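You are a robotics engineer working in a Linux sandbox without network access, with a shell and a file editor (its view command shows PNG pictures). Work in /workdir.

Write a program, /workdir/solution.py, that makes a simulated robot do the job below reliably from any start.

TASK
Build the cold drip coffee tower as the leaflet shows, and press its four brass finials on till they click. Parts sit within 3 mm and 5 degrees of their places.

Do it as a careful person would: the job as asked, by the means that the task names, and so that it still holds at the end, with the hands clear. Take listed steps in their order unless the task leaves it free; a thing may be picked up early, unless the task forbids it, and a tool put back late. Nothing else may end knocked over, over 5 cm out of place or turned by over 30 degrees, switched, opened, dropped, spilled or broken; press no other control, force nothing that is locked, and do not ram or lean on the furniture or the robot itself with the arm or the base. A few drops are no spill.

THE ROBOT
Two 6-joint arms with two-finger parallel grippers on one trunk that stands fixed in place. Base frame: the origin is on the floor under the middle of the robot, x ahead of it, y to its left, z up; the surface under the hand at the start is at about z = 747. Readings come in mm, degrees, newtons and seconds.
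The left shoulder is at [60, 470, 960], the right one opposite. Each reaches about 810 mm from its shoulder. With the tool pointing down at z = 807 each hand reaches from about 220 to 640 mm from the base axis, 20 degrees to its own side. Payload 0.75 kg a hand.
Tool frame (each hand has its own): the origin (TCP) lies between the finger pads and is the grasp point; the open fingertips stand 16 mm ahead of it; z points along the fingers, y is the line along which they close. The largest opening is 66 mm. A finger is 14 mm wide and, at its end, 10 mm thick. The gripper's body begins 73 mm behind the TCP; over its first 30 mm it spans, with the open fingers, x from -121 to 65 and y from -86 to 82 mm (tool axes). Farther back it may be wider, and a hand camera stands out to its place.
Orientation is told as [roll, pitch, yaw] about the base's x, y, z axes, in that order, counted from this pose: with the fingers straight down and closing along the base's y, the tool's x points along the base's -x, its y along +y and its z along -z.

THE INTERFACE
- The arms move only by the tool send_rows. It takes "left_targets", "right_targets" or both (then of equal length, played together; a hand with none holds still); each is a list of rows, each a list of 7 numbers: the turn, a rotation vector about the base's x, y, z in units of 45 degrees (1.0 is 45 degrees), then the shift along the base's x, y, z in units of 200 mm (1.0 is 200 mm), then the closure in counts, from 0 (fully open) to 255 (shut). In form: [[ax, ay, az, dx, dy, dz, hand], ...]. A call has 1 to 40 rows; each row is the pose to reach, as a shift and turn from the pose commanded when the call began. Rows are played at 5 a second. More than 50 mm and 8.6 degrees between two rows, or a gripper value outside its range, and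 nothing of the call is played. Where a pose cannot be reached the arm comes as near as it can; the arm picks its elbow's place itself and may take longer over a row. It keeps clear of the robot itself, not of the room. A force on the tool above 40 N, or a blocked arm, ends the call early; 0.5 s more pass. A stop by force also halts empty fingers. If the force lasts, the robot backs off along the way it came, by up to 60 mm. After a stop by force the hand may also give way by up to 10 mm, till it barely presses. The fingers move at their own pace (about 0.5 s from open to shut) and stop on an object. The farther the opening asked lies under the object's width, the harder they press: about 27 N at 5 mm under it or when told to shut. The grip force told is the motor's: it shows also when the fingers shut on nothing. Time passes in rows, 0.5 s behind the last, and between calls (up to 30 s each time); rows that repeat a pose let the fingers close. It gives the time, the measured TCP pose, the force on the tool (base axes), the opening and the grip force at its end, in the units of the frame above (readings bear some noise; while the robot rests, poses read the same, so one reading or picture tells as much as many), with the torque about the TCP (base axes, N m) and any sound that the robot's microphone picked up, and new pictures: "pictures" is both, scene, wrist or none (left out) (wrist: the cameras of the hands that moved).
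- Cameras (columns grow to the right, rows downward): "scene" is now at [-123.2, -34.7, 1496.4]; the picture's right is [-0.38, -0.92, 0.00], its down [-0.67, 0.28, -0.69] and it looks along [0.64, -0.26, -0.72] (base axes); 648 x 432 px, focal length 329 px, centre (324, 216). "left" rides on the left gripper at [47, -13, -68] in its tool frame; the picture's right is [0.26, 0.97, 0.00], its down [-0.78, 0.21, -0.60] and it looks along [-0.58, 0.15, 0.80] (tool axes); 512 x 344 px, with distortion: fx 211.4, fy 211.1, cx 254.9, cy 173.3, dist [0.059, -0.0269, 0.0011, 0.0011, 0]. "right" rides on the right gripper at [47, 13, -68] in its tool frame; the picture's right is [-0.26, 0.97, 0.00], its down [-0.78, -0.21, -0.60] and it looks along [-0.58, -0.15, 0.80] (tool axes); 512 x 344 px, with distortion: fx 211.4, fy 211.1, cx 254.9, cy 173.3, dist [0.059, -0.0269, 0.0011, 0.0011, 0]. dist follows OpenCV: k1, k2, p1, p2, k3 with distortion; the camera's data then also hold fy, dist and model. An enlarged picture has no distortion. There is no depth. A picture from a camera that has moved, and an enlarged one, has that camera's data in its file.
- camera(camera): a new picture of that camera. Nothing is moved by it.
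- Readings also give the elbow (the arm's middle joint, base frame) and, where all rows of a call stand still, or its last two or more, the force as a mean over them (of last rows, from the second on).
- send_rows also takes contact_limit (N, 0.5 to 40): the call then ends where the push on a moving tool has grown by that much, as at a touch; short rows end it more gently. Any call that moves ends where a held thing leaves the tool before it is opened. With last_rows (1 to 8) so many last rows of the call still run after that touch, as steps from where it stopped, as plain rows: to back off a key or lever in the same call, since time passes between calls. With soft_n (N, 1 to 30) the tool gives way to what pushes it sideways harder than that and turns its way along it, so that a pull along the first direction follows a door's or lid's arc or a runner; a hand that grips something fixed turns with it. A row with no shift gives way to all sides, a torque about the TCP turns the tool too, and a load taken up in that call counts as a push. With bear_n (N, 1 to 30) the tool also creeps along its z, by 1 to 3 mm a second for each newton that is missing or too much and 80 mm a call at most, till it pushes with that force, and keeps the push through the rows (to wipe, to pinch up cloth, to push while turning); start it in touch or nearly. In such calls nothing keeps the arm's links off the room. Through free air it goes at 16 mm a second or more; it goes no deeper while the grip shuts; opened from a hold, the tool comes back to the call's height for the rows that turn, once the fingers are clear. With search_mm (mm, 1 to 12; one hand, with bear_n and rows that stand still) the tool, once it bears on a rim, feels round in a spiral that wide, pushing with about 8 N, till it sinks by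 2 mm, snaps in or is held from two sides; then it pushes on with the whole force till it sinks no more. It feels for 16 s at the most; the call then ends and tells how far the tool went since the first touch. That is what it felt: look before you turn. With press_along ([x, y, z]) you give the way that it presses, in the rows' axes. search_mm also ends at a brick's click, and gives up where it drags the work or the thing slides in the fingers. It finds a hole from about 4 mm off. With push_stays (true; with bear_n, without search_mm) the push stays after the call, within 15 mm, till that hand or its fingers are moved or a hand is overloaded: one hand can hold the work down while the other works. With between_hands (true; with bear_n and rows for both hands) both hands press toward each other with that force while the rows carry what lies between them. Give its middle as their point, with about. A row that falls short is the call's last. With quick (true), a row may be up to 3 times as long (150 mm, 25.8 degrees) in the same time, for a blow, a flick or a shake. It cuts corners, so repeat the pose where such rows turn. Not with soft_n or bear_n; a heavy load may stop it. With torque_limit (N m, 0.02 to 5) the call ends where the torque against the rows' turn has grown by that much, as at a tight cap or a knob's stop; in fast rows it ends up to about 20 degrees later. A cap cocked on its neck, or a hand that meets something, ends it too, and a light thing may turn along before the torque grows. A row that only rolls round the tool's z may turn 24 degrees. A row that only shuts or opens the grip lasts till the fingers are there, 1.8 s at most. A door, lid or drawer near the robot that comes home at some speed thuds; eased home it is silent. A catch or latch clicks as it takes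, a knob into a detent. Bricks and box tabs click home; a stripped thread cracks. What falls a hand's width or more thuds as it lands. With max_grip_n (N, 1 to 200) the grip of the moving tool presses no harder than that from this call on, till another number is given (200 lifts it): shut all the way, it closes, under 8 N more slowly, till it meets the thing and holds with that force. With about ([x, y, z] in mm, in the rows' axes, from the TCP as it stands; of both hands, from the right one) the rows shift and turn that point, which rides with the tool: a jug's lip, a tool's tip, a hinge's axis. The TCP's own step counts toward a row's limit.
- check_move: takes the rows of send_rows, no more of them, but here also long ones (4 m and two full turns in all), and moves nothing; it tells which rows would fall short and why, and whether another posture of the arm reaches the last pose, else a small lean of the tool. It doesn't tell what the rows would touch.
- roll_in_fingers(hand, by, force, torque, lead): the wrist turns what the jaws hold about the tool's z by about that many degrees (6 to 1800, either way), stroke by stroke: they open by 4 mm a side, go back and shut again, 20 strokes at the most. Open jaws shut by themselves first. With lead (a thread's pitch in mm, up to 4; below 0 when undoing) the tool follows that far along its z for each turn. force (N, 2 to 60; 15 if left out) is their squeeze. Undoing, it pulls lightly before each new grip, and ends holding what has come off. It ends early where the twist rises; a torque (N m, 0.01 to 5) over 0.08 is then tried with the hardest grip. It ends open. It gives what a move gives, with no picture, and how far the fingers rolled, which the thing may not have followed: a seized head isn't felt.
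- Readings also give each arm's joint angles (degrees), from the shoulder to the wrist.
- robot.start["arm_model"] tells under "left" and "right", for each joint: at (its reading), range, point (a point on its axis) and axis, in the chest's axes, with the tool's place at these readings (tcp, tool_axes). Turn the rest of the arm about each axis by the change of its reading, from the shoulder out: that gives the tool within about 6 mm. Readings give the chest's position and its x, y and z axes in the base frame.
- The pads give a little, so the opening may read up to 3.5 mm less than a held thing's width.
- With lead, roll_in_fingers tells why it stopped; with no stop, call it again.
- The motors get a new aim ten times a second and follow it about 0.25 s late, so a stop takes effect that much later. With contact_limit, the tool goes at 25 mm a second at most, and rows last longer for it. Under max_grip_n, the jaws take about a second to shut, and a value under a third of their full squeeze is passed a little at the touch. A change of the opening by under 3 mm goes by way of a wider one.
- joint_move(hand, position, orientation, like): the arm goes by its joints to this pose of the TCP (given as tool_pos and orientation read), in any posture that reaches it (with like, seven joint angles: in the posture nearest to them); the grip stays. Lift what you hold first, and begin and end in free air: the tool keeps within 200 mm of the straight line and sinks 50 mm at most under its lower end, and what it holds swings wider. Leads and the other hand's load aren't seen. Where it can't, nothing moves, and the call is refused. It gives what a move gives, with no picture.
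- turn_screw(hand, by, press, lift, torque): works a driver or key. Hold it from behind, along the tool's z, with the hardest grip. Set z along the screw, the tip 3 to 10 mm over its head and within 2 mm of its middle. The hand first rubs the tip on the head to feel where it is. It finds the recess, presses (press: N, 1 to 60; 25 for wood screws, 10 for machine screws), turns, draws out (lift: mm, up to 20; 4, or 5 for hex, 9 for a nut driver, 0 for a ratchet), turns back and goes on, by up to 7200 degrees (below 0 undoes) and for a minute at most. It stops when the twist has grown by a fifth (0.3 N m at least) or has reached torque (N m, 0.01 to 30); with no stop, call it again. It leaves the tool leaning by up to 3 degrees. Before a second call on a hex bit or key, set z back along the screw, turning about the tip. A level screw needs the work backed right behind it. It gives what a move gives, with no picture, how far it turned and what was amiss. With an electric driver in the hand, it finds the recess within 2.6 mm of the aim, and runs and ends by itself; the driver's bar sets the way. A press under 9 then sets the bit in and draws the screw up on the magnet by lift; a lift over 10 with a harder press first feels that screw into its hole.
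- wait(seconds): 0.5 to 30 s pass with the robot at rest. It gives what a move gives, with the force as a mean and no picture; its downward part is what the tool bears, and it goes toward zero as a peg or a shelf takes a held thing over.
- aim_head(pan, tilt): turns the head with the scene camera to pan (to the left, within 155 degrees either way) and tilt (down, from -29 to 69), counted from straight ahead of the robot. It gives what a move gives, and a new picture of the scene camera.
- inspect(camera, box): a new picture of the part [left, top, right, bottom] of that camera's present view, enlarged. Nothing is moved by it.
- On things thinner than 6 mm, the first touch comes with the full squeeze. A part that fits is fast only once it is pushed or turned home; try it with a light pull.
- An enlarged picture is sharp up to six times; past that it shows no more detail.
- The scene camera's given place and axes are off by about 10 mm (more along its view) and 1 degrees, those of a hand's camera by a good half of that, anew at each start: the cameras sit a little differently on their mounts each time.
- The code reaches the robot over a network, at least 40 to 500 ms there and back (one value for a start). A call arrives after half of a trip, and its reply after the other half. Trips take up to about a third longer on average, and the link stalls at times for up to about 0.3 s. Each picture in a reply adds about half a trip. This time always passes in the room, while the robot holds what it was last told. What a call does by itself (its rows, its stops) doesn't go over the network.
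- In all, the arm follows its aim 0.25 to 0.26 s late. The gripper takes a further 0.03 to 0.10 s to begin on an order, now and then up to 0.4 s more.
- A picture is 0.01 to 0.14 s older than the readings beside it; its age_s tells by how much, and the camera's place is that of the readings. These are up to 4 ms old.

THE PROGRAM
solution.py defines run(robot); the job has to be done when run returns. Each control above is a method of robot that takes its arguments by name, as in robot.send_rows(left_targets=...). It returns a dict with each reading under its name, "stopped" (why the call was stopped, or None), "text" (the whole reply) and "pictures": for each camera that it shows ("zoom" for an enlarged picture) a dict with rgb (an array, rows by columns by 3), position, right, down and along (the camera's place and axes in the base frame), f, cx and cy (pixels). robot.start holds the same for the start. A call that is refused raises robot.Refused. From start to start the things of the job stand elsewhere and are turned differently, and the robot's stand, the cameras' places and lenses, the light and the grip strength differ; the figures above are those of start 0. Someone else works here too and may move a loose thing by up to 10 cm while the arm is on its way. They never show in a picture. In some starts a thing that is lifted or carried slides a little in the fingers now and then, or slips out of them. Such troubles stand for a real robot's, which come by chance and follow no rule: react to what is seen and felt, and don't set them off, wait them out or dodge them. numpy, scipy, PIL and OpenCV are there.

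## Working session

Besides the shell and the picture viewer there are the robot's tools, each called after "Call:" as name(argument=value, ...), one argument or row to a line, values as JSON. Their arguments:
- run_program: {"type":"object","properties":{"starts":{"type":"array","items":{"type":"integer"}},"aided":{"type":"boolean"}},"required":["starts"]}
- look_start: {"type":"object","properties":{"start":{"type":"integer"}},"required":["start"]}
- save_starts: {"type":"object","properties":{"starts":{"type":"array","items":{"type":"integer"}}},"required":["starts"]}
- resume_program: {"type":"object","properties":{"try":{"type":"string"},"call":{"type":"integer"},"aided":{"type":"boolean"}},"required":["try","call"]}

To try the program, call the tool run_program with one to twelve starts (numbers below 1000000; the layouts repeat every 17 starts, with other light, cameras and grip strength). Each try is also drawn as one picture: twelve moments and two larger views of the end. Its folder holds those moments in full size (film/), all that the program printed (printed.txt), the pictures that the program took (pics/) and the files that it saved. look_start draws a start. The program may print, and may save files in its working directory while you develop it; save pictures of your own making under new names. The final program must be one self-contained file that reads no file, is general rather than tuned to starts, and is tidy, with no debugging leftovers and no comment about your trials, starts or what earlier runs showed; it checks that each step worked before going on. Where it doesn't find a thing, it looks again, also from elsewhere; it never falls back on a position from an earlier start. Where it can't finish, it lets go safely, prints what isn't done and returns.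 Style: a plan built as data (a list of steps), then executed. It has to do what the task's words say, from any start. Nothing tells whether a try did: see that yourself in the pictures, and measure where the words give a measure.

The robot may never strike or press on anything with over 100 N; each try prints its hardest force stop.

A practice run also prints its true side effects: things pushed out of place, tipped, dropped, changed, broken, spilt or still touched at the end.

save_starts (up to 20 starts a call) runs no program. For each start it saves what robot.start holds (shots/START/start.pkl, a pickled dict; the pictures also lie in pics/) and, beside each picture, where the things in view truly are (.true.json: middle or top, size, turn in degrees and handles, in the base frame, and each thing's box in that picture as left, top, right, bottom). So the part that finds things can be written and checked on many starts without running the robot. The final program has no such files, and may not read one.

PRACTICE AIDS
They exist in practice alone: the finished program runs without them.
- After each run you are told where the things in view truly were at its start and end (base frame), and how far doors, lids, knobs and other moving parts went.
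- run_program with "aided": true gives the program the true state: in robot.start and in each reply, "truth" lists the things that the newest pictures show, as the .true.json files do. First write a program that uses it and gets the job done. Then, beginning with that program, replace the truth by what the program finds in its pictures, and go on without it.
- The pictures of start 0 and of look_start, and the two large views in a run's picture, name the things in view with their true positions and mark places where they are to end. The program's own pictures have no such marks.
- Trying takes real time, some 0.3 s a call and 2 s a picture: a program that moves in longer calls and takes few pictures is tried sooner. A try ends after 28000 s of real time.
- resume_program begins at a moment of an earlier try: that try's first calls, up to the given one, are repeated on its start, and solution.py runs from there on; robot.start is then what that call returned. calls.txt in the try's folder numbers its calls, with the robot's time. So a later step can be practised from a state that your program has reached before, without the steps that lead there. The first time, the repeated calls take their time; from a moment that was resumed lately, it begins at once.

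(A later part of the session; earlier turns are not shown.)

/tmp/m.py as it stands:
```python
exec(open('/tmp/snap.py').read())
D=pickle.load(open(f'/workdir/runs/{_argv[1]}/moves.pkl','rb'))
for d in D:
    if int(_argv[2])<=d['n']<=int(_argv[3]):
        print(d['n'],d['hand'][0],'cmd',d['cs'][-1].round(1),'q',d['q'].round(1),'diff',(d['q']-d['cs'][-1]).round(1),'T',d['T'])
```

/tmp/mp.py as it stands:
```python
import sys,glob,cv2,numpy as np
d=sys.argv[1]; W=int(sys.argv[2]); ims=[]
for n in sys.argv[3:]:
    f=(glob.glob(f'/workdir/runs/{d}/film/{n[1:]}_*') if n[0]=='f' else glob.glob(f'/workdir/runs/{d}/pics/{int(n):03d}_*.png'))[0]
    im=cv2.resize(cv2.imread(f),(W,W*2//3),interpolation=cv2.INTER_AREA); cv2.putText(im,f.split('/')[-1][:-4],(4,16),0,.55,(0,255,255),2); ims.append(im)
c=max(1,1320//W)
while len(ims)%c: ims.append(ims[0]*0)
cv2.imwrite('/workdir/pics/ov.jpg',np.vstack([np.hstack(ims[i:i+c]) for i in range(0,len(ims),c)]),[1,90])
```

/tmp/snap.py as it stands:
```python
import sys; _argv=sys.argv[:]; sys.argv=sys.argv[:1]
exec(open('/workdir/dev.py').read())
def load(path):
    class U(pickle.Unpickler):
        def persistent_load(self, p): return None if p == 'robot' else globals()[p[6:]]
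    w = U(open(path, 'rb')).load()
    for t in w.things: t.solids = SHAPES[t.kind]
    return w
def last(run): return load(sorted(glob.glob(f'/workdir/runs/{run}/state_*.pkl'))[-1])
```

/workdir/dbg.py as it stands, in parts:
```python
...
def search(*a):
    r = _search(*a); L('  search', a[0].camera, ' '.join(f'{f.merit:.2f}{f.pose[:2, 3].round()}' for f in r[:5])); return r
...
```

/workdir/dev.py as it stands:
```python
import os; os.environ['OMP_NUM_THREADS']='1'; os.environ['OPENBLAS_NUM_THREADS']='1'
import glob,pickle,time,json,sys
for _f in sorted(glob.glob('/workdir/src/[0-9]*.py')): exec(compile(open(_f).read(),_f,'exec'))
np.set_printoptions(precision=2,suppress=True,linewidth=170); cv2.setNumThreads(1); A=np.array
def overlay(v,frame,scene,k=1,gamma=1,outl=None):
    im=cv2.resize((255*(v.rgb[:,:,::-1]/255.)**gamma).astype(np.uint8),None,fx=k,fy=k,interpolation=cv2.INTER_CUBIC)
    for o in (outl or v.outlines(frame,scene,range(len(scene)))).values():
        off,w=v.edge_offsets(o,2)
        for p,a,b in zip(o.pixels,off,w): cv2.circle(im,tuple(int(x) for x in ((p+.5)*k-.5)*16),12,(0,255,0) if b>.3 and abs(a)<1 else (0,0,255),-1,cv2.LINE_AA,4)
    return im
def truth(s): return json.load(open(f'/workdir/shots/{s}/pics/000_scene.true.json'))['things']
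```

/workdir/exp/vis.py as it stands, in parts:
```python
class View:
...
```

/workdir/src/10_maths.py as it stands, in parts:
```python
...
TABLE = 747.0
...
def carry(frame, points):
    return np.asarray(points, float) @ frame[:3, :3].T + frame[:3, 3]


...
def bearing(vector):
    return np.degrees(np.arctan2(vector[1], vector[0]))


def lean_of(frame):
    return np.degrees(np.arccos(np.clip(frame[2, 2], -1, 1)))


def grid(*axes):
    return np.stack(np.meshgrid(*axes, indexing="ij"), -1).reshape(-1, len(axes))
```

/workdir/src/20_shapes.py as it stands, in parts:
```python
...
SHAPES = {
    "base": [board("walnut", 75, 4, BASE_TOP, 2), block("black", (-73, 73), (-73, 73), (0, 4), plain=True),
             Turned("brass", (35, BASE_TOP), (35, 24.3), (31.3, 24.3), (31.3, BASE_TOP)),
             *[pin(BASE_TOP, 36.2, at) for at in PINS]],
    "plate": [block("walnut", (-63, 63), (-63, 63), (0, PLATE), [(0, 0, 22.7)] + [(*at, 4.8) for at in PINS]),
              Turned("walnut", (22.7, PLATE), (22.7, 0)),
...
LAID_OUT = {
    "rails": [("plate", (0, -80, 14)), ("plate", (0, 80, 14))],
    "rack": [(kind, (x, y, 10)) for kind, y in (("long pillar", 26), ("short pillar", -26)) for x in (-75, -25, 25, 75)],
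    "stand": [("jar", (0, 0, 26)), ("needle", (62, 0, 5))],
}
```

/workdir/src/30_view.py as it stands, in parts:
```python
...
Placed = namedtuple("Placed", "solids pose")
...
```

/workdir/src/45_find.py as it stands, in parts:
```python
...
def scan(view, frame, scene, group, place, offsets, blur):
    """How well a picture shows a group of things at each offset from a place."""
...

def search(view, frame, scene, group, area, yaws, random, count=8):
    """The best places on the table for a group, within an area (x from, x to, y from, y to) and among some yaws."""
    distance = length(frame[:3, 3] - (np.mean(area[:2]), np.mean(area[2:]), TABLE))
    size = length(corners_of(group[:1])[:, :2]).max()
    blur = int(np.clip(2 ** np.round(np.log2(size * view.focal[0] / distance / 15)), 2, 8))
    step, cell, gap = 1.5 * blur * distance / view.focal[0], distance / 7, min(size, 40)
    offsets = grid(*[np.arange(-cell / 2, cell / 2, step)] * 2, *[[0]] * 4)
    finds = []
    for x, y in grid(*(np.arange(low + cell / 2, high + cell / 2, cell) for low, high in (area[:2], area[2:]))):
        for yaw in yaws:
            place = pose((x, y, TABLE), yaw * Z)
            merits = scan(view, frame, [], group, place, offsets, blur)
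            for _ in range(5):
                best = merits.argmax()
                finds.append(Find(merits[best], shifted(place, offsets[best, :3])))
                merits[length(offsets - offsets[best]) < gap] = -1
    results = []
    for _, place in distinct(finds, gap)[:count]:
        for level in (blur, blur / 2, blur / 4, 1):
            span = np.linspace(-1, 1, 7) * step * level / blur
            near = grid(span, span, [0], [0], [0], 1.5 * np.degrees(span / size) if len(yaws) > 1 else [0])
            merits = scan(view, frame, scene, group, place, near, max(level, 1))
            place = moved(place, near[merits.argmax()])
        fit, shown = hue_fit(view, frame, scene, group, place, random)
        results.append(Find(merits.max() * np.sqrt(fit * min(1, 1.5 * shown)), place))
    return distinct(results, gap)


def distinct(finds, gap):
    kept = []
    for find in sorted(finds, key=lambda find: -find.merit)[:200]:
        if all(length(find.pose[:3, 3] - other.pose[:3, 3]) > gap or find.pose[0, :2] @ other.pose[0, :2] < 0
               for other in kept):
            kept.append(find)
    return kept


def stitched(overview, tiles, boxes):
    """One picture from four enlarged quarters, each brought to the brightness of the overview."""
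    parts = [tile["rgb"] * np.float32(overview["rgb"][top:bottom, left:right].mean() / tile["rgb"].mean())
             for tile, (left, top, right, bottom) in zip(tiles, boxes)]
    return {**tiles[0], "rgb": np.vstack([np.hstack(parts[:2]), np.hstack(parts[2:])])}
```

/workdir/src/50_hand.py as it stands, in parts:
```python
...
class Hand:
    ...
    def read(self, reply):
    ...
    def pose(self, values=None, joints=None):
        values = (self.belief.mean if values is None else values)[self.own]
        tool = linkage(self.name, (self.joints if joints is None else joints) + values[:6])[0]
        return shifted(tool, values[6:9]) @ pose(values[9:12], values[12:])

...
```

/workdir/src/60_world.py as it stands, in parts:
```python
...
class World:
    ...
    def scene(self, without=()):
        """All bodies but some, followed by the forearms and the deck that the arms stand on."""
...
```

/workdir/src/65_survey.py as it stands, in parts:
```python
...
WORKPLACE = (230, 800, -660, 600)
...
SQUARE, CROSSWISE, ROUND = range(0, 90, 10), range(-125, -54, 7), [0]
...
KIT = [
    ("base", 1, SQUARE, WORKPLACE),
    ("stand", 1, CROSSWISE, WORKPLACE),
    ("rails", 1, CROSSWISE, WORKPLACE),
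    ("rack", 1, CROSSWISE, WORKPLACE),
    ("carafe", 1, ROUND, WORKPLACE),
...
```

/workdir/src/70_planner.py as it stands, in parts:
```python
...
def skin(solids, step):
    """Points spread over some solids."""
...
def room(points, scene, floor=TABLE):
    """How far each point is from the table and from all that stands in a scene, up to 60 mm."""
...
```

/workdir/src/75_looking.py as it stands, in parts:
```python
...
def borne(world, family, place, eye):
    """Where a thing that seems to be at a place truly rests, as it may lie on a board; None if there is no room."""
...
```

```bash
cd /workdir; ls runs/026_start131/state_05[89]*; cat > /tmp/a.py <<'E'
exec(open('/tmp/snap.py').read())
w=load(sorted(glob.glob('/workdir/runs/026_start131/state_05[89]*'))[1])
for t in w.things: print(t.kind,t.pose()[:3,3].round(),round(lean_of(t.pose())),end='; ')
f=w.missing[0]; print(f.pose())
fam=[f]; place=pose((300,138,747))
pts=skin(f.solids,8); core=(pts+pts.mean(0))/2
for p in w.scene(fam): 
    r=room(carry(place,pts),[p],0).min()
    if r<30: print(r,p.pose[:3,3], len(p.solids))
print(borne(w,fam,place,np.array([0,0,1500.])))
E
python3 /tmp/a.py; python3 /tmp/mp.py 026_start130 660 7 8 9 10;  cat /tmp/lib.py | head -40
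```

```text
runs/026_start131/state_0588.pkl
exec(open('/workdir/dev.py').read())
KN={'tower base':'base','square wooden plate':'plate','small glass carafe':'carafe','coffee chamber':'chamber','white filter':'filter','blue water jar':'jar','wooden jar lid':'lid'}
rg=np.random.default_rng(0)
def mk(bel,s,sg=1.0):
    T=[]
    for t in truth(s):
        k=KN.get(t['name'],t['name']); T.append(Thing(bel,k,pose([*t['centre'][:2],t['foot_top_z'][0]],[0,0,t['yaw']]),[sg,sg,.1,.05,.05,sg]))
    P=[t for t in T if 'pillar' in t.kind]
    T.append(Thing(bel,'rack',pose([*np.mean([p.local[:2,3] for p in P],0),747],P[0].local[:3,:3]),[.1]*6))
    j=[t for t in T if t.kind=='jar'][0]; T.append(Thing(bel,'stand',shifted(j.local,[0,0,-26]),[.1]*6))
    T.append(Thing(bel,'needle',j.local@pose([62,0,-21]),[1,1,.1,1,1,1]))
    return T
def observe(bel,v,cam,T,which=None,thr=.35,verb=False,extra=[]):
    out={}
    for i in (which if which is not None else range(len(T))):
        t=T[i]; fr=cam.pose()
        if not v.shows(v.project(fr,t.pose()[:3,3]+[0,0,20]),-60): continue
        sc=[Placed(q.solids,q.pose()) for q in T]+extra
        H=bel.slopes(t,cam); d=length(t.pose()[:3,3]-fr[:3,3])/v.focal[0]; S=H@bel.covariance@H.T+np.diag(np.square([np.hypot(.1,.15*d)]*3+[.1]*3))
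        m=match(v,fr,sc,i,S,rg)
        if m is None: continue
        out[i]=m[0]
        if m[0]>thr: bel.learn(H,S,m[1],m[2])
    if verb: print(' '.join(f'{T[i].kind[:4]}{q:.2f}' for i,q in out.items()))
    return out
R0=np.diag([-1.,1,-1])
def tool(r,h): return pose(r[h+'_tool_pos'],Rotation.from_euler('xyz',r[h+'_orientation'],degrees=True).as_matrix()@R0)
def joints(r,h): return A(r[h+'_joint angles'])[[0,1,3,4,5,6]]*({'left':A([-1,1,1,-1,1,-1.]),'right':1}[h])
def mosaic(s):
    L=pickle.load(open(glob.glob(f'/workdir/runs/01[1-2]_start{s}/log.pkl')[0],'rb')); Zs=[r['pictures']['zoom'] for n,k,r in L if n=='inspect']
    d=dict(Zs[0]); d['rgb']=np.vstack([np.hstack([Zs[0]['rgb'],Zs[1]['rgb']]),np.hstack([Zs[2]['rgb'],Zs[3]['rgb']])]); return d,L
SS=[17,19,20,22,23,24,25,26]
def mosaic(s):
    L=pickle.load(open(glob.glob(f'/workdir/runs/01[1-2]_start{s}/log.pkl')[0],'rb')); I=[x for x in L if x[0]=='inspect']
    return stitched([x for x in L if x[0]=='aim_head'][0][2]['pictures']['scene'],[x[2]['pictures']['zoom'] for x in I],[x[1]['box'] for x in I]),LTraceback (most recent call last):
  File "/tmp/a.py", line 2, in <module>
    w=load(sorted(glob.glob('/workdir/runs/026_start131/state_05[89]*'))[1])
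           ~~~~~~~~~~~~~~~~~~~~~~~~~~~~~~~~~~~~~~~~~~~~~~~~~~~~~~~~~~~~~^^^
IndexError: list index out of range
```

View /workdir/pics/ov.jpg

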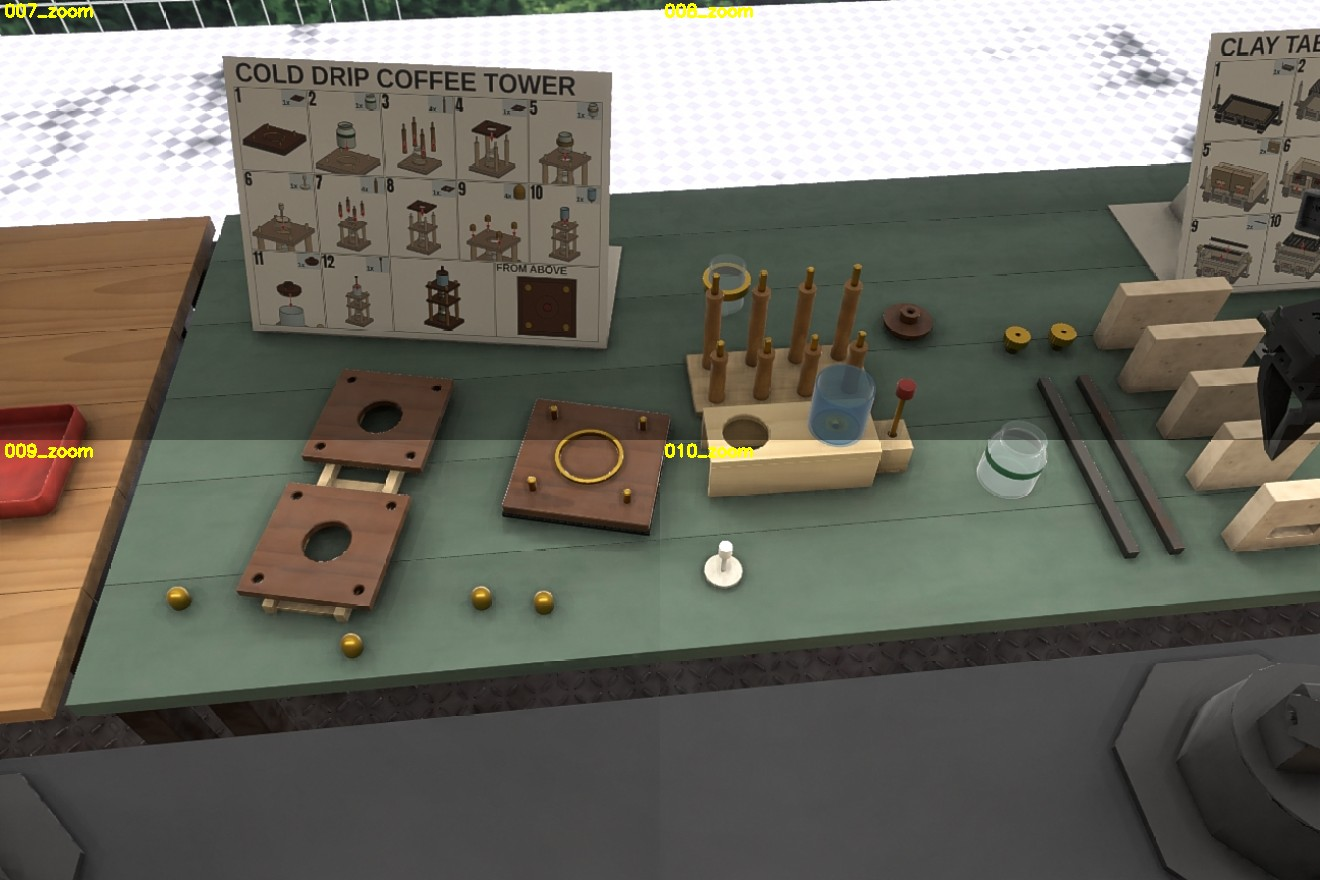

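```bash
cd /workdir; cat runs/026_start130/pics/007_zoom.json; echo; cat runs/026_start130/pics/006_scene.json; echo; cat > /tmp/pan.py <<'E'
exec(open('/tmp/snap.py').read())
def pic(run,n):
    f=glob.glob(f'/workdir/runs/{run}/pics/{n:03d}_*.png')[0]; d=json.load(open(f[:-3]+'json')); d['rgb']=cv2.imread(f)[:,:,::-1].copy(); return d
def pano(run,n=None):
    if n is None: n=int(sorted(glob.glob(f'/workdir/runs/{run}/pics/*_zoom.png'))[0].split('/')[-1][:3])-1
    ov=pic(run,n); step=round(ov['f']*.24); x,y=324,216
    boxes = [[int(x + 3 * step * (i - 1)), int(y + 2 * step * (j - 1)), int(x + 3 * step * i), int(y + 2 * step * j)] for j in (0, 1) for i in (0, 1)]
    return View('scene',stitched(ov,[pic(run,n+k) for k in (1,2,3,4)],boxes))
E
cat > /tmp/a.py <<'E'
exec(open('/tmp/pan.py').read())
w=load('/workdir/runs/026_start131/state_0588.pkl')
for t in w.things: print(t.kind,t.pose()[:3,3].round(),round(lean_of(t.pose())),end='; ')
f=w.missing[0]; print(f.pose())
fam=[f]; place=pose((300,138,747))
pts=skin(f.solids,8); core=(pts+pts.mean(0))/2
for p in w.scene(fam): 
    r=room(carry(place,pts),[p],0).min()
    if r<30: print(r,p.pose[:3,3], len(p.solids))
print(borne(w,fam,place,np.array([0,0,1500.])))
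print([t.kind for t in w.things if t.parent is f], w.missing)
E
python3 /tmp/a.py
```

```text
{"position": [-119.7, -9.1, 1492.1], "right": [-0.1032, -0.9947, 0.0], "down": [-0.7504, 0.0779, -0.6564], "along": [0.6529, -0.0677, -0.7544], "f": 900.9, "cx": 648.0, "cy": 432.0, "age_s": 0.038}
{"position": [-119.7, -9.0, 1492.1], "right": [-0.1031, -0.9947, 0.0], "down": [-0.7504, 0.0778, -0.6564], "along": [0.6529, -0.0677, -0.7544], "f": 271.1, "cx": 324.0, "cy": 216.0, "age_s": 0.041}
base [423.  11. 746.] 0; stand [ 458. -303.  746.] 0; jar [ 460. -304.  773.] 0; needle [ 463. -365.  752.] 0; rails [511. 219. 747.] 0; plate [423.  11. 873.] 0; plate [423.  10. 949.] 0; rack [ 614. -238.  747.] 0; long pillar [375. -37. 766.] 0; long pillar [472. -36. 767.] 0; long pillar [375.  58. 766.] 0; long pillar [470.  60. 766.] 1; short pillar [374.  59. 883.] 0; short pillar [470.  60. 883.] 1; short pillar [471. -37. 883.] 1; short pillar [376. -38. 883.] 0; carafe [424.  12. 768.] 0; chamber [424.  10. 839.] 0; lid [ 407. -434.  747.] 0; filter [423.  11. 861.] 1; finial [285. 306. 747.] 0; finial [300. 137. 808.] 0; finial [302. 211. 747.] 0; leaflet [724. 157. 747.] 0; finial [299. 138. 747.] 0; [[  1.    -0.    -0.   300.16]
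 [  0.     1.    -0.   137.25]
 [  0.     0.     1.   807.86]
 [  0.     0.     0.     1.  ]]
-0.4889829458039685 [298.97 138.14 746.51] 1
None
[] [<__main__.Thing object at 0x7fd00a172f90>]
```

```bash
cd /workdir; grep -E "search" runs/026_start131/log.txt | head -14 | cut -c1-170; python3 - <<'E'
exec(open('/tmp/pan.py').read())
v=pano('026_start131'); cv2.imwrite('/workdir/pics/ov.jpg',cv2.resize(v.rgb[:,:,::-1].clip(0,255).astype(np.uint8),(1320,880),interpolation=cv2.INTER_AREA))
E
```

```text
  search scene 0.76[415.   7.] 0.08[851. 478.] 0.07[769.  59.] 0.05[850. 574.] 0.04[849.  16.]
  search scene 0.77[ 457. -309.] 0.11[ 452. -255.] 0.09[ 620. -284.] 0.08[266. 429.] 0.07[256. 333.]
  search scene 0.68[514. 215.] 0.18[355. 255.] 0.13[667. 195.] 0.13[440. 234.] 0.11[366. 469.]
  search scene 0.88[ 619. -241.] 0.61[ 601. -288.] 0.54[ 638. -194.] 0.11[ 517. -309.] 0.10[ 680. -210.]
  search scene 0.84[ 348. -310.] 0.22[572.  50.] 0.19[922. 217.] 0.17[903.  23.] 0.16[915. 127.]
  search scene 0.49[559.  49.] 0.11[925.  84.] 0.10[844.  27.] 0.08[724. 121.] 0.08[911. 410.]
  search scene 0.77[ 407. -439.] 0.30[491. 266.] 0.28[647. 227.] 0.26[376. -42.] 0.19[376.  52.]
  search scene 0.92[566. -41.] 0.33[879.  10.] 0.32[851. 384.] 0.30[762. 356.] 0.24[923. 413.]
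  search scene 0.77[288. 302.] 0.76[301. 134.] 0.76[305. 207.] 0.57[ 620. -571.] 0.10[ 809. -272.]
  search scene 0.69[724. 157.] 0.41[732. 232.] 0.35[736. 272.] 0.30[717.  93.] 0.26[745. 311.]
  search scene 0.51[306. 206.] 0.47[303. 133.] 0.44[290. 302.] 0.10[ 829. -221.] 0.08[ 757. -388.]
  search scene 0.73[300. 135.] 0.70[303. 208.] 0.64[286. 303.] 0.12[ 770. -380.] 0.12[ 790. -323.]
  search right 0.59[ 678. -172.] 0.32[ 697. -161.] 0.25[ 720. -160.] 0.24[ 761. -138.] 0.22[ 736. -149.]
  search right 0.74[ 666. -177.] 0.32[ 705. -157.] 0.22[ 753. -142.] 0.20[ 770. -135.] 0.17[ 719. -153.]
```

View /workdir/pics/ov.jpg

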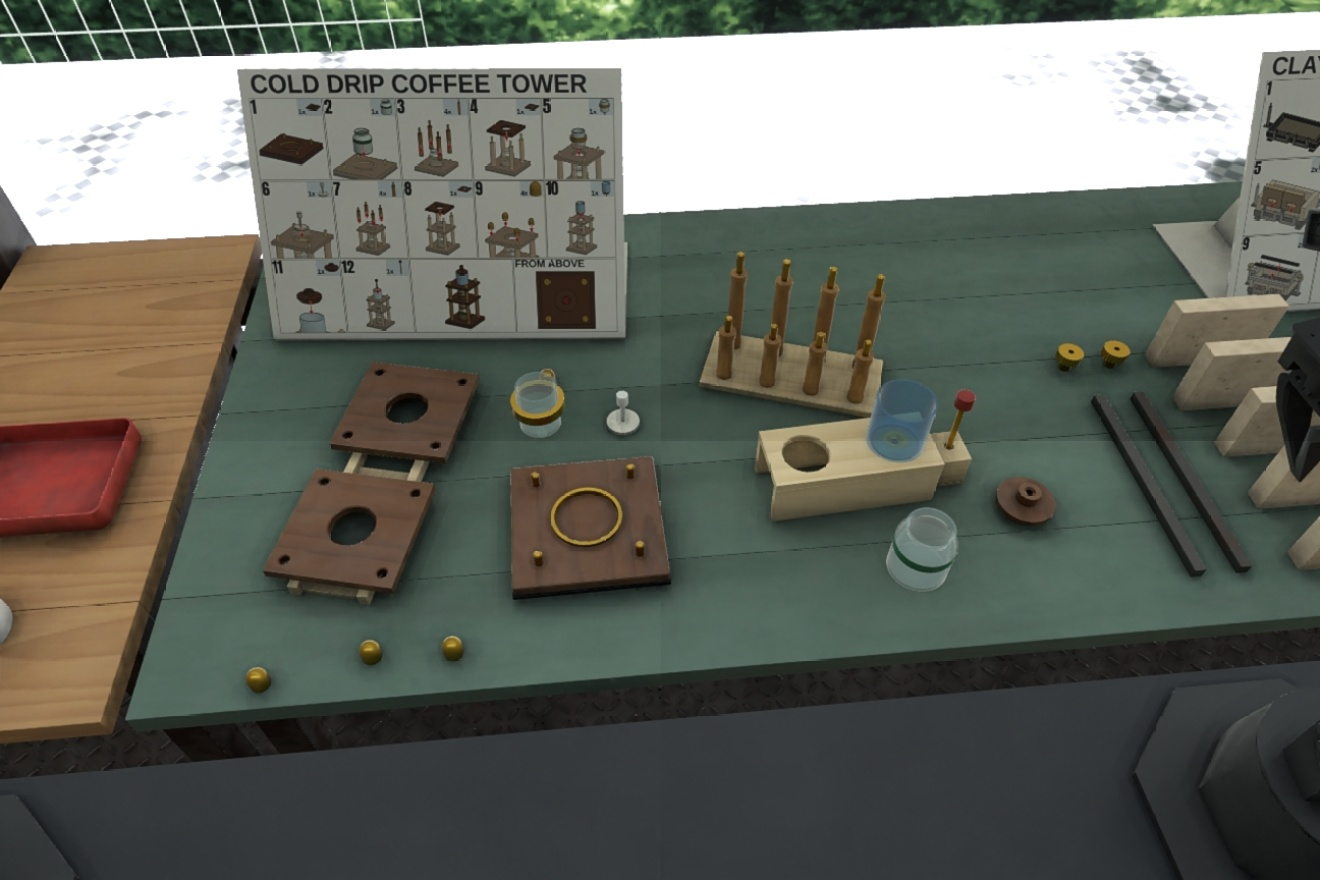

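```bash
cd /workdir; cat > /tmp/a.py <<'E'
exec(open('/tmp/pan.py').read())
v=pano('026_start130'); fr=v.given; rg=np.random.default_rng(0)
group=[Placed(SHAPES['base'],pose())]
for blur in (8,4,2,1):
  print('blur',blur)
  for yaw in range(60,100,5):
    place=pose((481,0,TABLE),yaw*Z); off=grid(np.arange(-30,31,2),np.arange(-30,31,2),*[[0]]*4)
    m=scan(v,fr,[],group,place,off,blur); print('  ',yaw,round(m.max(),2),off[m.argmax(),:2],end=';')
  print()
t=time.time();r=search(v,fr,[],group,WORKPLACE,SQUARE,rg,11); print(time.time()-t,[(round(f.merit,2),f.pose[:2,3].round(),round(bearing(f.pose[:,0]))) for f in r])
E
python3 /tmp/a.py
```

```text
blur 8
   60 0.24 [ 14 -20];   65 0.26 [ 16 -12];   70 0.29 [14 -4];   75 0.34 [12  0];   80 0.32 [16  0];   85 0.31 [18  4];   90 0.28 [20  4];   95 0.25 [22  2];
blur 4
   60 0.25 [20  2];   65 0.36 [12 -2];   70 0.53 [10 -2];   75 0.67 [10  0];   80 0.57 [10  0];   85 0.4 [12  0];   90 0.3 [12  0];   95 0.26 [12  0];
blur 2
   60 0.33 [10  0];   65 0.37 [10  0];   70 0.55 [10  0];   75 0.89 [10  0];   80 0.62 [10  0];   85 0.39 [10  0];   90 0.35 [10  0];   95 0.34 [10  0];
blur 1
   60 0.35 [10  0];   65 0.38 [10  0];   70 0.46 [10  2];   75 0.85 [10  0];   80 0.51 [10  2];   85 0.39 [10  0];   90 0.38 [10  0];   95 0.37 [10  0];
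5.29034423828125 [(np.float64(0.11), array([892., 539.]), -4), (np.float64(0.1), array([481., -11.]), 0), (np.float64(0.07), array([932., 464.]), 32), (np.float64(0.06), array([846.,  91.]), 84), (np.float64(0.04), array([898., 633.]), -2), (np.float64(0.04), array([ 678., -273.]), -1), (np.float64(0.04), array([906., 711.]), -9), (np.float64(0.04), array([ 682., -221.]), 86), (np.float64(0.02), array([603., 638.]), 42), (np.float64(0.02), array([550., 613.]), 5)]
```

```bash
cd /workdir; cat > /tmp/a.py <<'E'
exec(open('/tmp/pan.py').read())
src=open('/workdir/src/45_find.py').read()
exec(src.replace("/ 15)), 2, 8))","/ 15)), 2, 4))").replace("def search(","def search4(").split("def distinct")[0])
for run in _argv[1:]:
  v=pano(run); fr=v.given; rg=np.random.default_rng(0); o=[]
  for kind,count,yaws,area in KIT[:4]:
    group = [Placed(SHAPES[name], pose(at)) for name, at in [(kind, (0, 0, 0))] + LAID_OUT.get(kind, [])]
    for S in (search,search4):
        t=time.time();r=S(v,fr,[],group,area,yaws,rg,11); o.append(f"{r[0].merit:.2f}/{r[1].merit:.2f}/{time.time()-t:.0f}s")
    o.append('|')
  print(run,*o,flush=True)
E
python3 /tmp/a.py 026_start130 026_start131 026_start126 & python3 /tmp/a.py 026_start127 026_start128 026_start129; wait
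```

```text
026_start127 0.74/0.10/6s 0.76/0.12/8s | 0.78/0.06/9s 0.78/0.15/10s | 0.58/0.14/8s 0.58/0.26/13s | 0.70/0.46/14s 0.74/0.43/31s |
026_start130 0.11/0.10/5s 0.82/0.10/8s | 0.78/0.13/8s 0.78/0.14/11s | 0.63/0.16/9s 0.63/0.27/13s | 0.71/0.43/16s 0.69/0.50/31s |
026_start128 0.78/0.07/9s 0.77/0.15/14s | 0.79/0.10/11s 0.79/0.12/16s | 0.61/0.17/11s 0.61/0.31/14s | 0.76/0.49/19s 0.77/0.48/21s |
026_start131 0.76/0.08/9s 0.77/0.13/13s | 0.75/0.17/12s 0.76/0.15/16s | 0.65/0.13/11s 0.64/0.28/14s | 0.85/0.55/17s 0.82/0.54/25s |
026_start126 0.74/0.09/6s 0.74/0.11/9s | 0.73/0.12/8s 0.74/0.13/10s | 0.65/0.24/8s 0.65/0.29/12s | 0.64/0.48/15s 0.65/0.45/19s |
026_start129 0.78/0.09/8s 0.78/0.16/10s | 0.62/0.12/8s 0.63/0.15/10s | 0.58/0.08/8s 0.57/0.22/13s | 0.74/0.48/15s 0.73/0.49/20s |
```

```bash
cd /workdir; sed -n '/^#646 /,$p' runs/026_start135/log.txt | cut -c1-170 | head -75; python3 /tmp/m.py 026_start135 672 734 | cut -c1-150
```

```text
#646 t1424 send l x3 p[ 340.1  200.5 1072.9] F[ 6.  -4.7  0.3] g66.0 0.0  
>> pick finial right tilt 54 h 5 jaw 33.4 cost 10.7 at [361.2  55.5 747.3] (cpu 519)
#647 t1425 send r x3 p[ 322.5 -220.5 1072.9] F[1.9 1.9 2.1] g33.8 0.0  
#648 t1429 send r x18 p[358.6  51.9 811.4] F[-4.4 -6.8  3.4] g33.8 0.0  
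  [649] right f211: base 0.40/0.5/0.1 caraf 0.83/0.3/0.1 long 0.58/0.3/0.1 finia 0.75/0.5/0.0
#650 t1433 send r x9 p[357.5  49.7 785.9] F[0.2 2.  3.9] g33.8 0.1  
#651 t1435 send r x4 p[357.9  49.6 786.7] F[2.6 3.9 1.8] g33.8 0.1  
#652 t1436 send r x4 p[357.3  49.5 786.3] F[2.3 2.2 2.2] g33.8 0.0  
#653 t1438 send r x4 p[357.   49.4 785.9] F[1.6 1.6 2.3] g33.8 0.1  
#654 t1440 send r x6 p[356.6  47.1 783.4] F[ 4.9  8.4 -7.1] g33.8 0.1  
  [655] right f211: finia 0.74/0.3/0.0
#656 t1442 send r x5 p[356.3  47.6 784.3] F[ 4.1  6.8 -6.1] g33.8 0.0  
#657 t1443 send r x4 p[355.8  46.4 783.2] F[ 4.2  6.7 -7.3] g33.8 0.0  
#658 t1445 send r x5 p[356.4  46.9 784.6] F[ 0.5  1.4 -5.3] g33.8 0.0  
#659 t1446 send r x4 p[357.1  48.3 787.1] F[ 2.7  4.5 -5.2] g33.8 0.0  
#660 t1448 send r x8 p[358.6  51.  776.1] F[-5.1 -7.6  5.6] g33.8 0.1  
  [661] right f211: finia 0.67/0.3/0.0
#662 t1451 send r x6 p[355.5  49.8 769.5] F[0.6 3.  3.6] g33.8 0.1  
#663 t1452 send r x4 p[356.6  48.  768.5] F[2.5 2.9 0.8] g33.8 0.0  
#664 t1454 send r x4 p[356.5  46.9 767.4] F[-0.9 -1.5 -0.1] g33.8 0.0  
#665 t1456 send r x8 p[356.1  47.8 767.7] F[-1.4  0.3  0. ] g17.0 25.2  
#666 t1460 send r x13 p[356.5  46.3 825.1] F[ 5.8  7.2 -6.5] g17.0 24.5  
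  [667] right f211: finia 0.69/0.9/0.9
>> place finial seat [594.8  33.4 958.9] (cpu 521)
#668 t1469 send r x37 p[ 586.8   27.2 1008.8] F[18.1 15.8  1.6] g17.0 25.0  
  [669] left f1014: plate 0.32/0.8/0.1 short 0.43/0.2/0.0 short 0.52/0.2/0.0 short 0.68/0.6/0.1 finia 0.66/0.9/0.9
  [670] scene f1793: plate 0.39/0.1/0.0 plate 0.69/0.1/0.1 short 0.50/0.0/0.0 finia 0.18/0.0/0.0
  [671] right f211: plate 0.62/0.8/0.1 short 0.63/0.4/0.0 finia 0.72/0.8/0.4
  == held finial q0.72 part-seat [-1.8  1.3 30.8] lean 1.2 corr [ 0.5  0.5  0.6  0.1 -0.1  0. ]
#672 t1474 send r x10 p[587.5  26.9 992.4] F[-8.7 -8.5 -0.9] g17.0 25.3  
#673 t1475 send r x4 p[589.4  26.4 995.1] F[6.3 5.2 2.9] g17.0 24.2  
  [674] left f1124: plate 0.31/0.1/0.1 short 0.52/0.1/0.1 short 0.65/0.1/0.1 short 0.66/0.0/0.0 finia 0.64/0.5/0.4
  [675] scene f1793: plate 0.36/0.0/0.0 plate 0.69/0.1/0.0 chamb 0.42/0.0/0.0 short 0.58/0.0/0.0 finia 0.12/0.0/0.0
  [676] right f211: plate 0.43/0.2/0.1 short 0.56/0.1/0.0 finia 0.72/0.2/0.5
  == held finial q0.72 part-seat [ 0.6 -0.1 16.7] lean 0.6 corr [ 0.6  0.6  0.7  0.1  0.2 -0. ]
#677 t1479 send r x4 p[587.9  27.1 991.3] F[2.8 2.2 1. ] g17.0 25.1  
#678 t1480 send r x4 p[587.7  27.4 990.8] F[6.4 5.7 2.4] g17.0 24.9  
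#679 t1482 send r x4 p[588.5  26.1 989.8] F[7.7 6.  3.9] g17.0 25.4  
#680 t1485 send r x13 p[589.5  26.9 979. ] F[5.6 4.9 6.6] g17.0 25.2  ['heard: snap']
#681 t1487 send r x5 p[589.7  27.  979.5] F[2.7 2.  0.1] g17.0 24.6  
#682 t1488 send r x3 p[589.3  27.3 979.3] F[2.8 2.3 0.3] g32.9 0.0  
#683 t1492 send r x14 p[ 589.2   28.2 1022.4] F[-17.8 -15.   -4.6] g32.9 0.0  
  [684] left f1277: plate 0.35/0.7/0.1 short 0.41/0.5/0.1 short 0.52/0.2/0.0 short 0.69/0.4/0.0 finia 0.69/0.2/0.4
  [685] scene f1793: plate 0.34/0.0/0.0 plate 0.63/0.3/0.0 chamb 0.54/0.1/0.1 short 0.54/0.1/0.0 short 0.64/0.2/0.0 finia 0.89/0.8/0.8
  [686] right f211: finia 0.71/1.3/0.7
  == FREE finial q0.90 part-seat [ 1.1 -0.1 -0.2] lean 1.4 corr [ 1.3  0.5 -0.2  0.4 -1.8  0. ]
>> bring finials (cpu 527)
#687 t1502 send r x19 p[ 322.8 -219.4 1065.4] F[6.8 4.9 3.2] g32.9 0.1  
#688 t1504 send r x3 p[ 322.5 -219.7 1065.1] F[3.5 3.  1.1] g66.0 0.1  
>> pick finial left tilt 50 h 3 jaw 33.4 cost 6.9 at [454.4 400.7 747. ] (cpu 531)
#689 t1505 send l x3 p[ 337.6  201.1 1078.1] F[ 1.8 -2.8  2.4] g32.9 0.1  
#690 t1510 send l x19 p[460.4 392.4 806.1] F[ 2.  -1.2  5. ] g32.9 0.0  
  [691] left f211: finia 0.75/2.4/0.0 finia 0.67/0.2/0.0
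#692 t1513 send l x9 p[459.9 392.7 782.2] F[2.6 0.2 4.3] g32.9 0.1  
#693 t1515 send l x9 p[460.1 392.8 783.2] F[ 4.9 -2.  -5.4] g32.9 0.1  
#694 t1518 send l x8 p[459.9 394.7 783.2] F[ 4.5 -1.9 -6.5] g32.9 0.1  
#695 t1520 send l x7 p[458.7 395.8 783.5] F[ 5.  -1.8 -7.9] g32.9 0.0  
#696 t1522 send l x7 p[458.7 397.5 783.4] F[ 5.7 -0.4 -7.9] g32.9 0.0  
  [697] left f211: finia 0.65/0.4/0.0
#698 t1524 send l x7 p[459.1 396.3 784. ] F[ 4.7 -1.3 -8.5] g32.9 0.0  
#699 t1526 send l x7 p[458.1 397.1 783.8] F[ 4.8 -2.7 -7.8] g32.9 0.1  
#700 t1528 send l x6 p[457.3 397.9 784. ] F[ 5.2 -1.8 -7.6] g32.9 0.1  
#701 t1530 send l x6 p[457.  398.1 785.3] F[ 5.  -0.7 -5.3] g32.9 0.1  
#702 t1532 send l x6 p[456.7 399.2 785.6] F[ 5.  -2.3 -5.9] g32.9 0.1  
#703 t1534 send l x8 p[453.8 398.4 765.6] F[ 0.8 -0.2  5.2] g32.9 0.0  
  [704] left f211: finia 0.64/0.6/0.0
#705 t1536 send l x5 p[455.1 398.8 764.8] F[0.9 0.  3.9] g32.9 0.1  
#706 t1538 send l x6 p[454.9 398.9 764.6] F[ 1.6 -0.2 -5.8] g32.9 0.1  
#707 t1540 send l x5 p[454.6 399.  764.6] F[ 4.4 -1.  -7.2] g32.9 0.0  
#708 t1541 send l x5 p[453.9 399.6 764.6] F[ 5.  -0.7 -6.1] g32.9 0.0  
#709 t1543 send l x5 p[460.4 398.1 766.9] F[-5.  -0.1  4.1] g32.9 0.1  
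!! Setback in pick the fingers can't get at the finial
!! Setback in bring the fingers can't get at the finial
#710 t1546 wait  
#711 t1548 send l x10 p[465.3 397.4 805.8] F[ 5.1 -1.7 -9.2] g32.9 0.1  
672 r cmd [ 41.2  47.9  40.5  16.   36.3 -21.3] q [ 41.1  49.1  40.5  16.1  36.8 -21.5] diff [-0.2  1.2  0.   0.2  0.5 -0.2] T [0.01, 0.02, 0.0]
673 r cmd [ 41.   47.2  40.9  16.3  35.8 -21.6] q [ 41.   49.2  40.1  15.8  36.7 -21.2] diff [ 0.   2.  -0.7 -0.5  0.8  0.5] T [-0.13, 0.24, 0.08]
677 r cmd [ 41.3  47.3  41.6  15.9  35.2 -21.5] q [ 41.2  49.2  40.6  15.6  36.3 -21. ] diff [-0.1  2.  -0.9 -0.3  1.   0.5] T [-0.1, 0.13, 0.06]
678 r cmd [ 41.   47.3  41.5  16.1  35.3 -21.7] q [ 41.2  49.3  40.7  15.8  36.3 -21.4] diff [ 0.1  2.  -0.8 -0.3  1.   0.3] T [-0.19, 0.14, 0.04]
679 r cmd [ 41.   47.3  41.5  15.8  35.5 -21.6] q [ 41.   49.2  40.9  16.   36.2 -21.6] diff [ 0.   1.9 -0.6  0.2  0.8 -0. ] T [-0.17, 0.16, 0.04]
680 r cmd [ 41.3  48.   44.3  17.   32.4 -22.9] q [ 41.1  49.1  43.6  16.6  32.7 -22.5] diff [-0.1  1.1 -0.6 -0.4  0.3  0.4] T [-0.16, 0.14, 0.13]
681 r cmd [ 41.2  47.   44.   16.8  32.  -22.8] q [ 41.1  49.1  43.7  16.6  32.6 -22.5] diff [-0.1  2.  -0.4 -0.2  0.6  0.3] T [-0.11, 0.04, 0.03]
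683 r cmd [ 41.3  48.1  35.1  14.3  39.9 -19.4] q [ 41.2  49.4  34.8  14.2  40.6 -19.1] diff [-0.1  1.3 -0.3 -0.1  0.7  0.3] T [0.16, -0.11, -0.01]
687 r cmd [ 44.4 -25.1 120.5   0.   41.1  -0.2] q [ 44.2 -23.2 120.7   0.2  40.9  -0.3] diff [-0.2  1.9  0.2  0.2 -0.2 -0.1] T [0.03, 0.08, 0.06]
690 l cmd [ -9.6  17.9 145.5  -1.2 -35.2   3.9] q [-10.8  19.8 143.2  -2.3 -33.5   3. ] diff [-1.2  1.9 -2.3 -1.1  1.6 -0.9] T [0.04, 0.25, 0.07]
692 l cmd [-10.   23.9 145.1  -1.7 -40.9   4.1] q [-11.1  25.6 142.6  -2.8 -38.9   3. ] diff [-1.1  1.7 -2.5 -1.1  2.  -1.2] T [0.04, 0.22, -0.08]
693 l cmd [ -9.8  22.  145.2  -1.6 -41.    4.4] q [-10.9  25.6 142.8  -2.2 -39.5   2.7] diff [-1.1  3.6 -2.5 -0.6  1.5 -1.7] T [0.0, 0.25, 0.04]
694 l cmd [ -9.7  21.8 145.4  -2.  -41.2   4.5] q [-10.8  25.6 142.9  -2.6 -39.5   3. ] diff [-1.1  3.7 -2.5 -0.6  1.7 -1.6] T [0.05, 0.24, -0.03]
695 l cmd [ -9.5  21.6 145.5  -1.6 -41.3   4.5] q [-10.5  25.5 143.2  -1.9 -40.    3.1] diff [-0.9  3.9 -2.3 -0.3  1.4 -1.4] T [0.03, 0.21, 0.06]
696 l cmd [ -9.4  21.6 145.7  -2.  -41.5   4.5] q [-10.5  25.4 143.2  -2.8 -39.7   3.3] diff [-1.   3.9 -2.5 -0.8  1.8 -1.2] T [0.01, 0.2, -0.05]
698 l cmd [ -9.4  21.5 145.8  -1.7 -41.6   4.5] q [-10.6  25.4 143.1  -2.5 -39.6   3.4] diff [-1.1  3.8 -2.7 -0.8  1.9 -1. ] T [0.0, 0.03, 0.0]
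699 l cmd [ -9.3  21.5 145.9  -1.6 -41.7   4.5] q [-10.4  25.3 143.3  -2.3 -39.7   3.4] diff [-1.1  3.8 -2.6 -0.7  2.  -1.1] T [0.01, 0.24, 0.04]
700 l cmd [ -9.3  21.5 146.1  -1.7 -41.9   4.5] q [-10.3  25.2 143.5  -2.1 -40.    3.4] diff [-1.   3.7 -2.5 -0.4  1.9 -1.1] T [0.0, 0.23, 0.07]
701 l cmd [ -9.3  21.5 146.2  -1.8 -42.    4.5] q [-10.3  25.2 143.9  -2.2 -40.7   3.1] diff [-1.   3.7 -2.4 -0.3  1.3 -1.4] T [0.04, 0.18, -0.09]
702 l cmd [ -9.2  21.5 146.4  -1.9 -42.2   4.5] q [-10.2  25.1 144.   -2.2 -40.7   3. ] diff [-0.9  3.6 -2.4 -0.3  1.4 -1.5] T [0.03, 0.22, 0.08]
703 l cmd [ -9.6  27.8 145.7  -1.8 -45.9   4.3] q [-10.3  29.6 143.3  -2.1 -43.8   3. ] diff [-0.7  1.7 -2.4 -0.4  2.1 -1.3] T [0.0, 0.25, 0.05]
705 l cmd [ -9.2  28.6 145.6  -1.7 -47.3   4.3] q [-10.3  30.4 143.2  -2.3 -45.3   3. ] diff [-1.1  1.8 -2.4 -0.7  2.  -1.3] T [0.04, 0.2, 0.04]
706 l cmd [ -9.1  27.1 145.7  -1.5 -47.    4.3] q [-10.3  30.3 143.2  -2.3 -45.2   3. ] diff [-1.2  3.3 -2.5 -0.9  1.8 -1.3] T [-0.04, -0.03, 0.02]
707 l cmd [ -9.1  27.  145.9  -1.4 -47.1   4.3] q [-10.3  30.3 143.2  -2.3 -45.2   3. ] diff [-1.2  3.3 -2.6 -0.9  1.9 -1.3] T [-0.02, 0.13, -0.02]
708 l cmd [ -9.1  27.  146.   -1.3 -47.2   4.3] q [-10.2  30.3 143.4  -2.3 -45.2   3. ] diff [-1.2  3.2 -2.6 -1.   2.  -1.3] T [0.02, 0.26, -0.04]
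709 l cmd [ -9.2  28.4 144.3  -1.5 -46.6   4.3] q [-10.3  30.3 142.4  -2.4 -44.8   3. ] diff [-1.1  1.8 -1.9 -0.9  1.8 -1.3] T [-0.02, -0.22, 0.02]
711 l cmd [ -9.3  16.8 145.2  -2.3 -36.5   4.9] q [-10.2  20.7 142.8  -2.8 -35.1   3.7] diff [-0.9  3.9 -2.4 -0.5  1.4 -1.2] T [-0.03, -0.17, -0.06]
713 l cmd [-16.6  16.6 149.2   1.7 -38.2   3.6] q [-17.3  18.9 146.8   1.6 -37.1   1.9] diff [-0.7  2.3 -2.4 -0.1  1.1 -1.7] T [0.06, 0.22, -0.05]
715 l cmd [-16.8  23.1 148.5   1.1 -43.9   3.9] q [-17.3  25.  146.4   1.4 -42.    2. ] diff [-0.5  1.9 -2.1  0.2  1.9 -1.9] T [0.04, 0.22, -0.06]
716 l cmd [-16.9  21.4 148.5   1.  -44.    3.9] q [-17.5  24.9 146.1   0.8 -42.    2.3] diff [-0.7  3.5 -2.3 -0.2  2.  -1.6] T [-0.05, -0.07, 0.02]
717 l cmd [-16.8  21.4 148.5   1.1 -44.    3.8] q [-17.4  24.9 146.1   1.1 -42.    2.2] diff [-0.7  3.5 -2.4 -0.   2.  -1.6] T [-0.07, -0.18, 0.04]
718 l cmd [-16.8  21.4 148.5   1.  -44.    3.9] q [-17.5  24.9 146.1   1.  -41.9   2.3] diff [-0.6  3.5 -2.4 -0.   2.1 -1.7] T [-0.06, -0.21, -0.08]
719 l cmd [-16.9  21.4 148.5   1.  -44.    3.9] q [-17.5  24.8 146.    1.  -41.8   2.2] diff [-0.6  3.5 -2.4 -0.   2.2 -1.7] T [-0.04, -0.17, -0.03]
721 l cmd [-16.9  21.3 148.4   0.9 -43.9   3.9] q [-17.5  24.8 146.    1.  -41.7   2.2] diff [-0.6  3.5 -2.4  0.1  2.2 -1.7] T [0.0, -0.18, -0.07]
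722 l cmd [-16.9  21.3 148.4   0.8 -43.9   3.9] q [-17.5  24.8 145.9   1.  -41.7   2.2] diff [-0.6  3.4 -2.4  0.1  2.3 -1.7] T [-0.04, -0.16, -0.06]
723 l cmd [-17.   21.3 148.4   0.8 -43.9   3.9] q [-17.5  24.7 145.9   1.1 -41.7   2.2] diff [-0.5  3.3 -2.4  0.3  2.3 -1.7] T [-0.03, -0.12, 0.04]
724 l cmd [-17.   21.3 148.4   0.7 -43.9   3.9] q [-17.5  24.7 145.9   1.  -41.7   2.3] diff [-0.5  3.3 -2.5  0.3  2.3 -1.7] T [0.04, 0.08, 0.03]
725 l cmd [-17.   21.3 148.4   0.6 -43.9   3.9] q [-17.5  24.7 145.9   1.  -42.    2.2] diff [-0.5  3.3 -2.5  0.4  1.9 -1.7] T [0.08, 0.24, -0.06]
726 l cmd [-17.   27.7 147.6   0.5 -47.6   4.1] q [-17.8  29.4 145.3  -0.  -45.3   2.6] diff [-0.8  1.7 -2.3 -0.5  2.3 -1.5] T [0.06, 0.21, -0.09]
728 l cmd [-16.7  28.5 147.3   0.9 -48.8   4. ] q [-17.5  30.1 145.2   0.7 -47.    2.7] diff [-0.9  1.6 -2.1 -0.2  1.8 -1.4] T [-0.08, 0.3, -0.09]
729 l cmd [-17.   27.1 147.3   0.6 -48.4   4. ] q [-17.6  30.  145.2   0.5 -46.6   2.4] diff [-0.6  2.9 -2.1 -0.1  1.7 -1.7] T [-0.2, -0.11, -0.09]
730 l cmd [-16.6  27.  147.3   0.9 -48.5   4.1] q [-17.6  29.8 145.1   0.5 -46.2   2.4] diff [-1.   2.8 -2.2 -0.4  2.3 -1.7] T [-0.18, -0.11, 0.04]
731 l cmd [-16.7  27.  147.3   1.  -48.5   4.1] q [-17.6  29.8 145.1   0.6 -46.2   2.4] diff [-0.9  2.8 -2.2 -0.4  2.4 -1.7] T [-0.07, -0.16, 0.05]
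732 l cmd [-16.7  28.  146.    0.8 -47.6   3.7] q [-17.6  29.9 144.    0.8 -46.2   2.4] diff [-0.8  1.9 -2.  -0.1  1.4 -1.4] T [-0.05, -0.08, 0.03]
733 l cmd [ 11.5 -40.5 129.4  -0.7  86.8  13.7] q [  8.4 -37.7 130.6  -0.6  85.    9.6] diff [-3.1  2.8  1.2  0.1 -1.8 -4.1] T [0.08, -0.21, -0.03]
734 r cmd [ -9.5 -37.4 127.9   1.3  86.7 -13.1] q [ -9.1 -36.1 128.4   1.2  86.1 -12.5] diff [ 0.4  1.3  0.5 -0.1 -0.6  0.6] T [-0.01, -0.23, -0.03]
```

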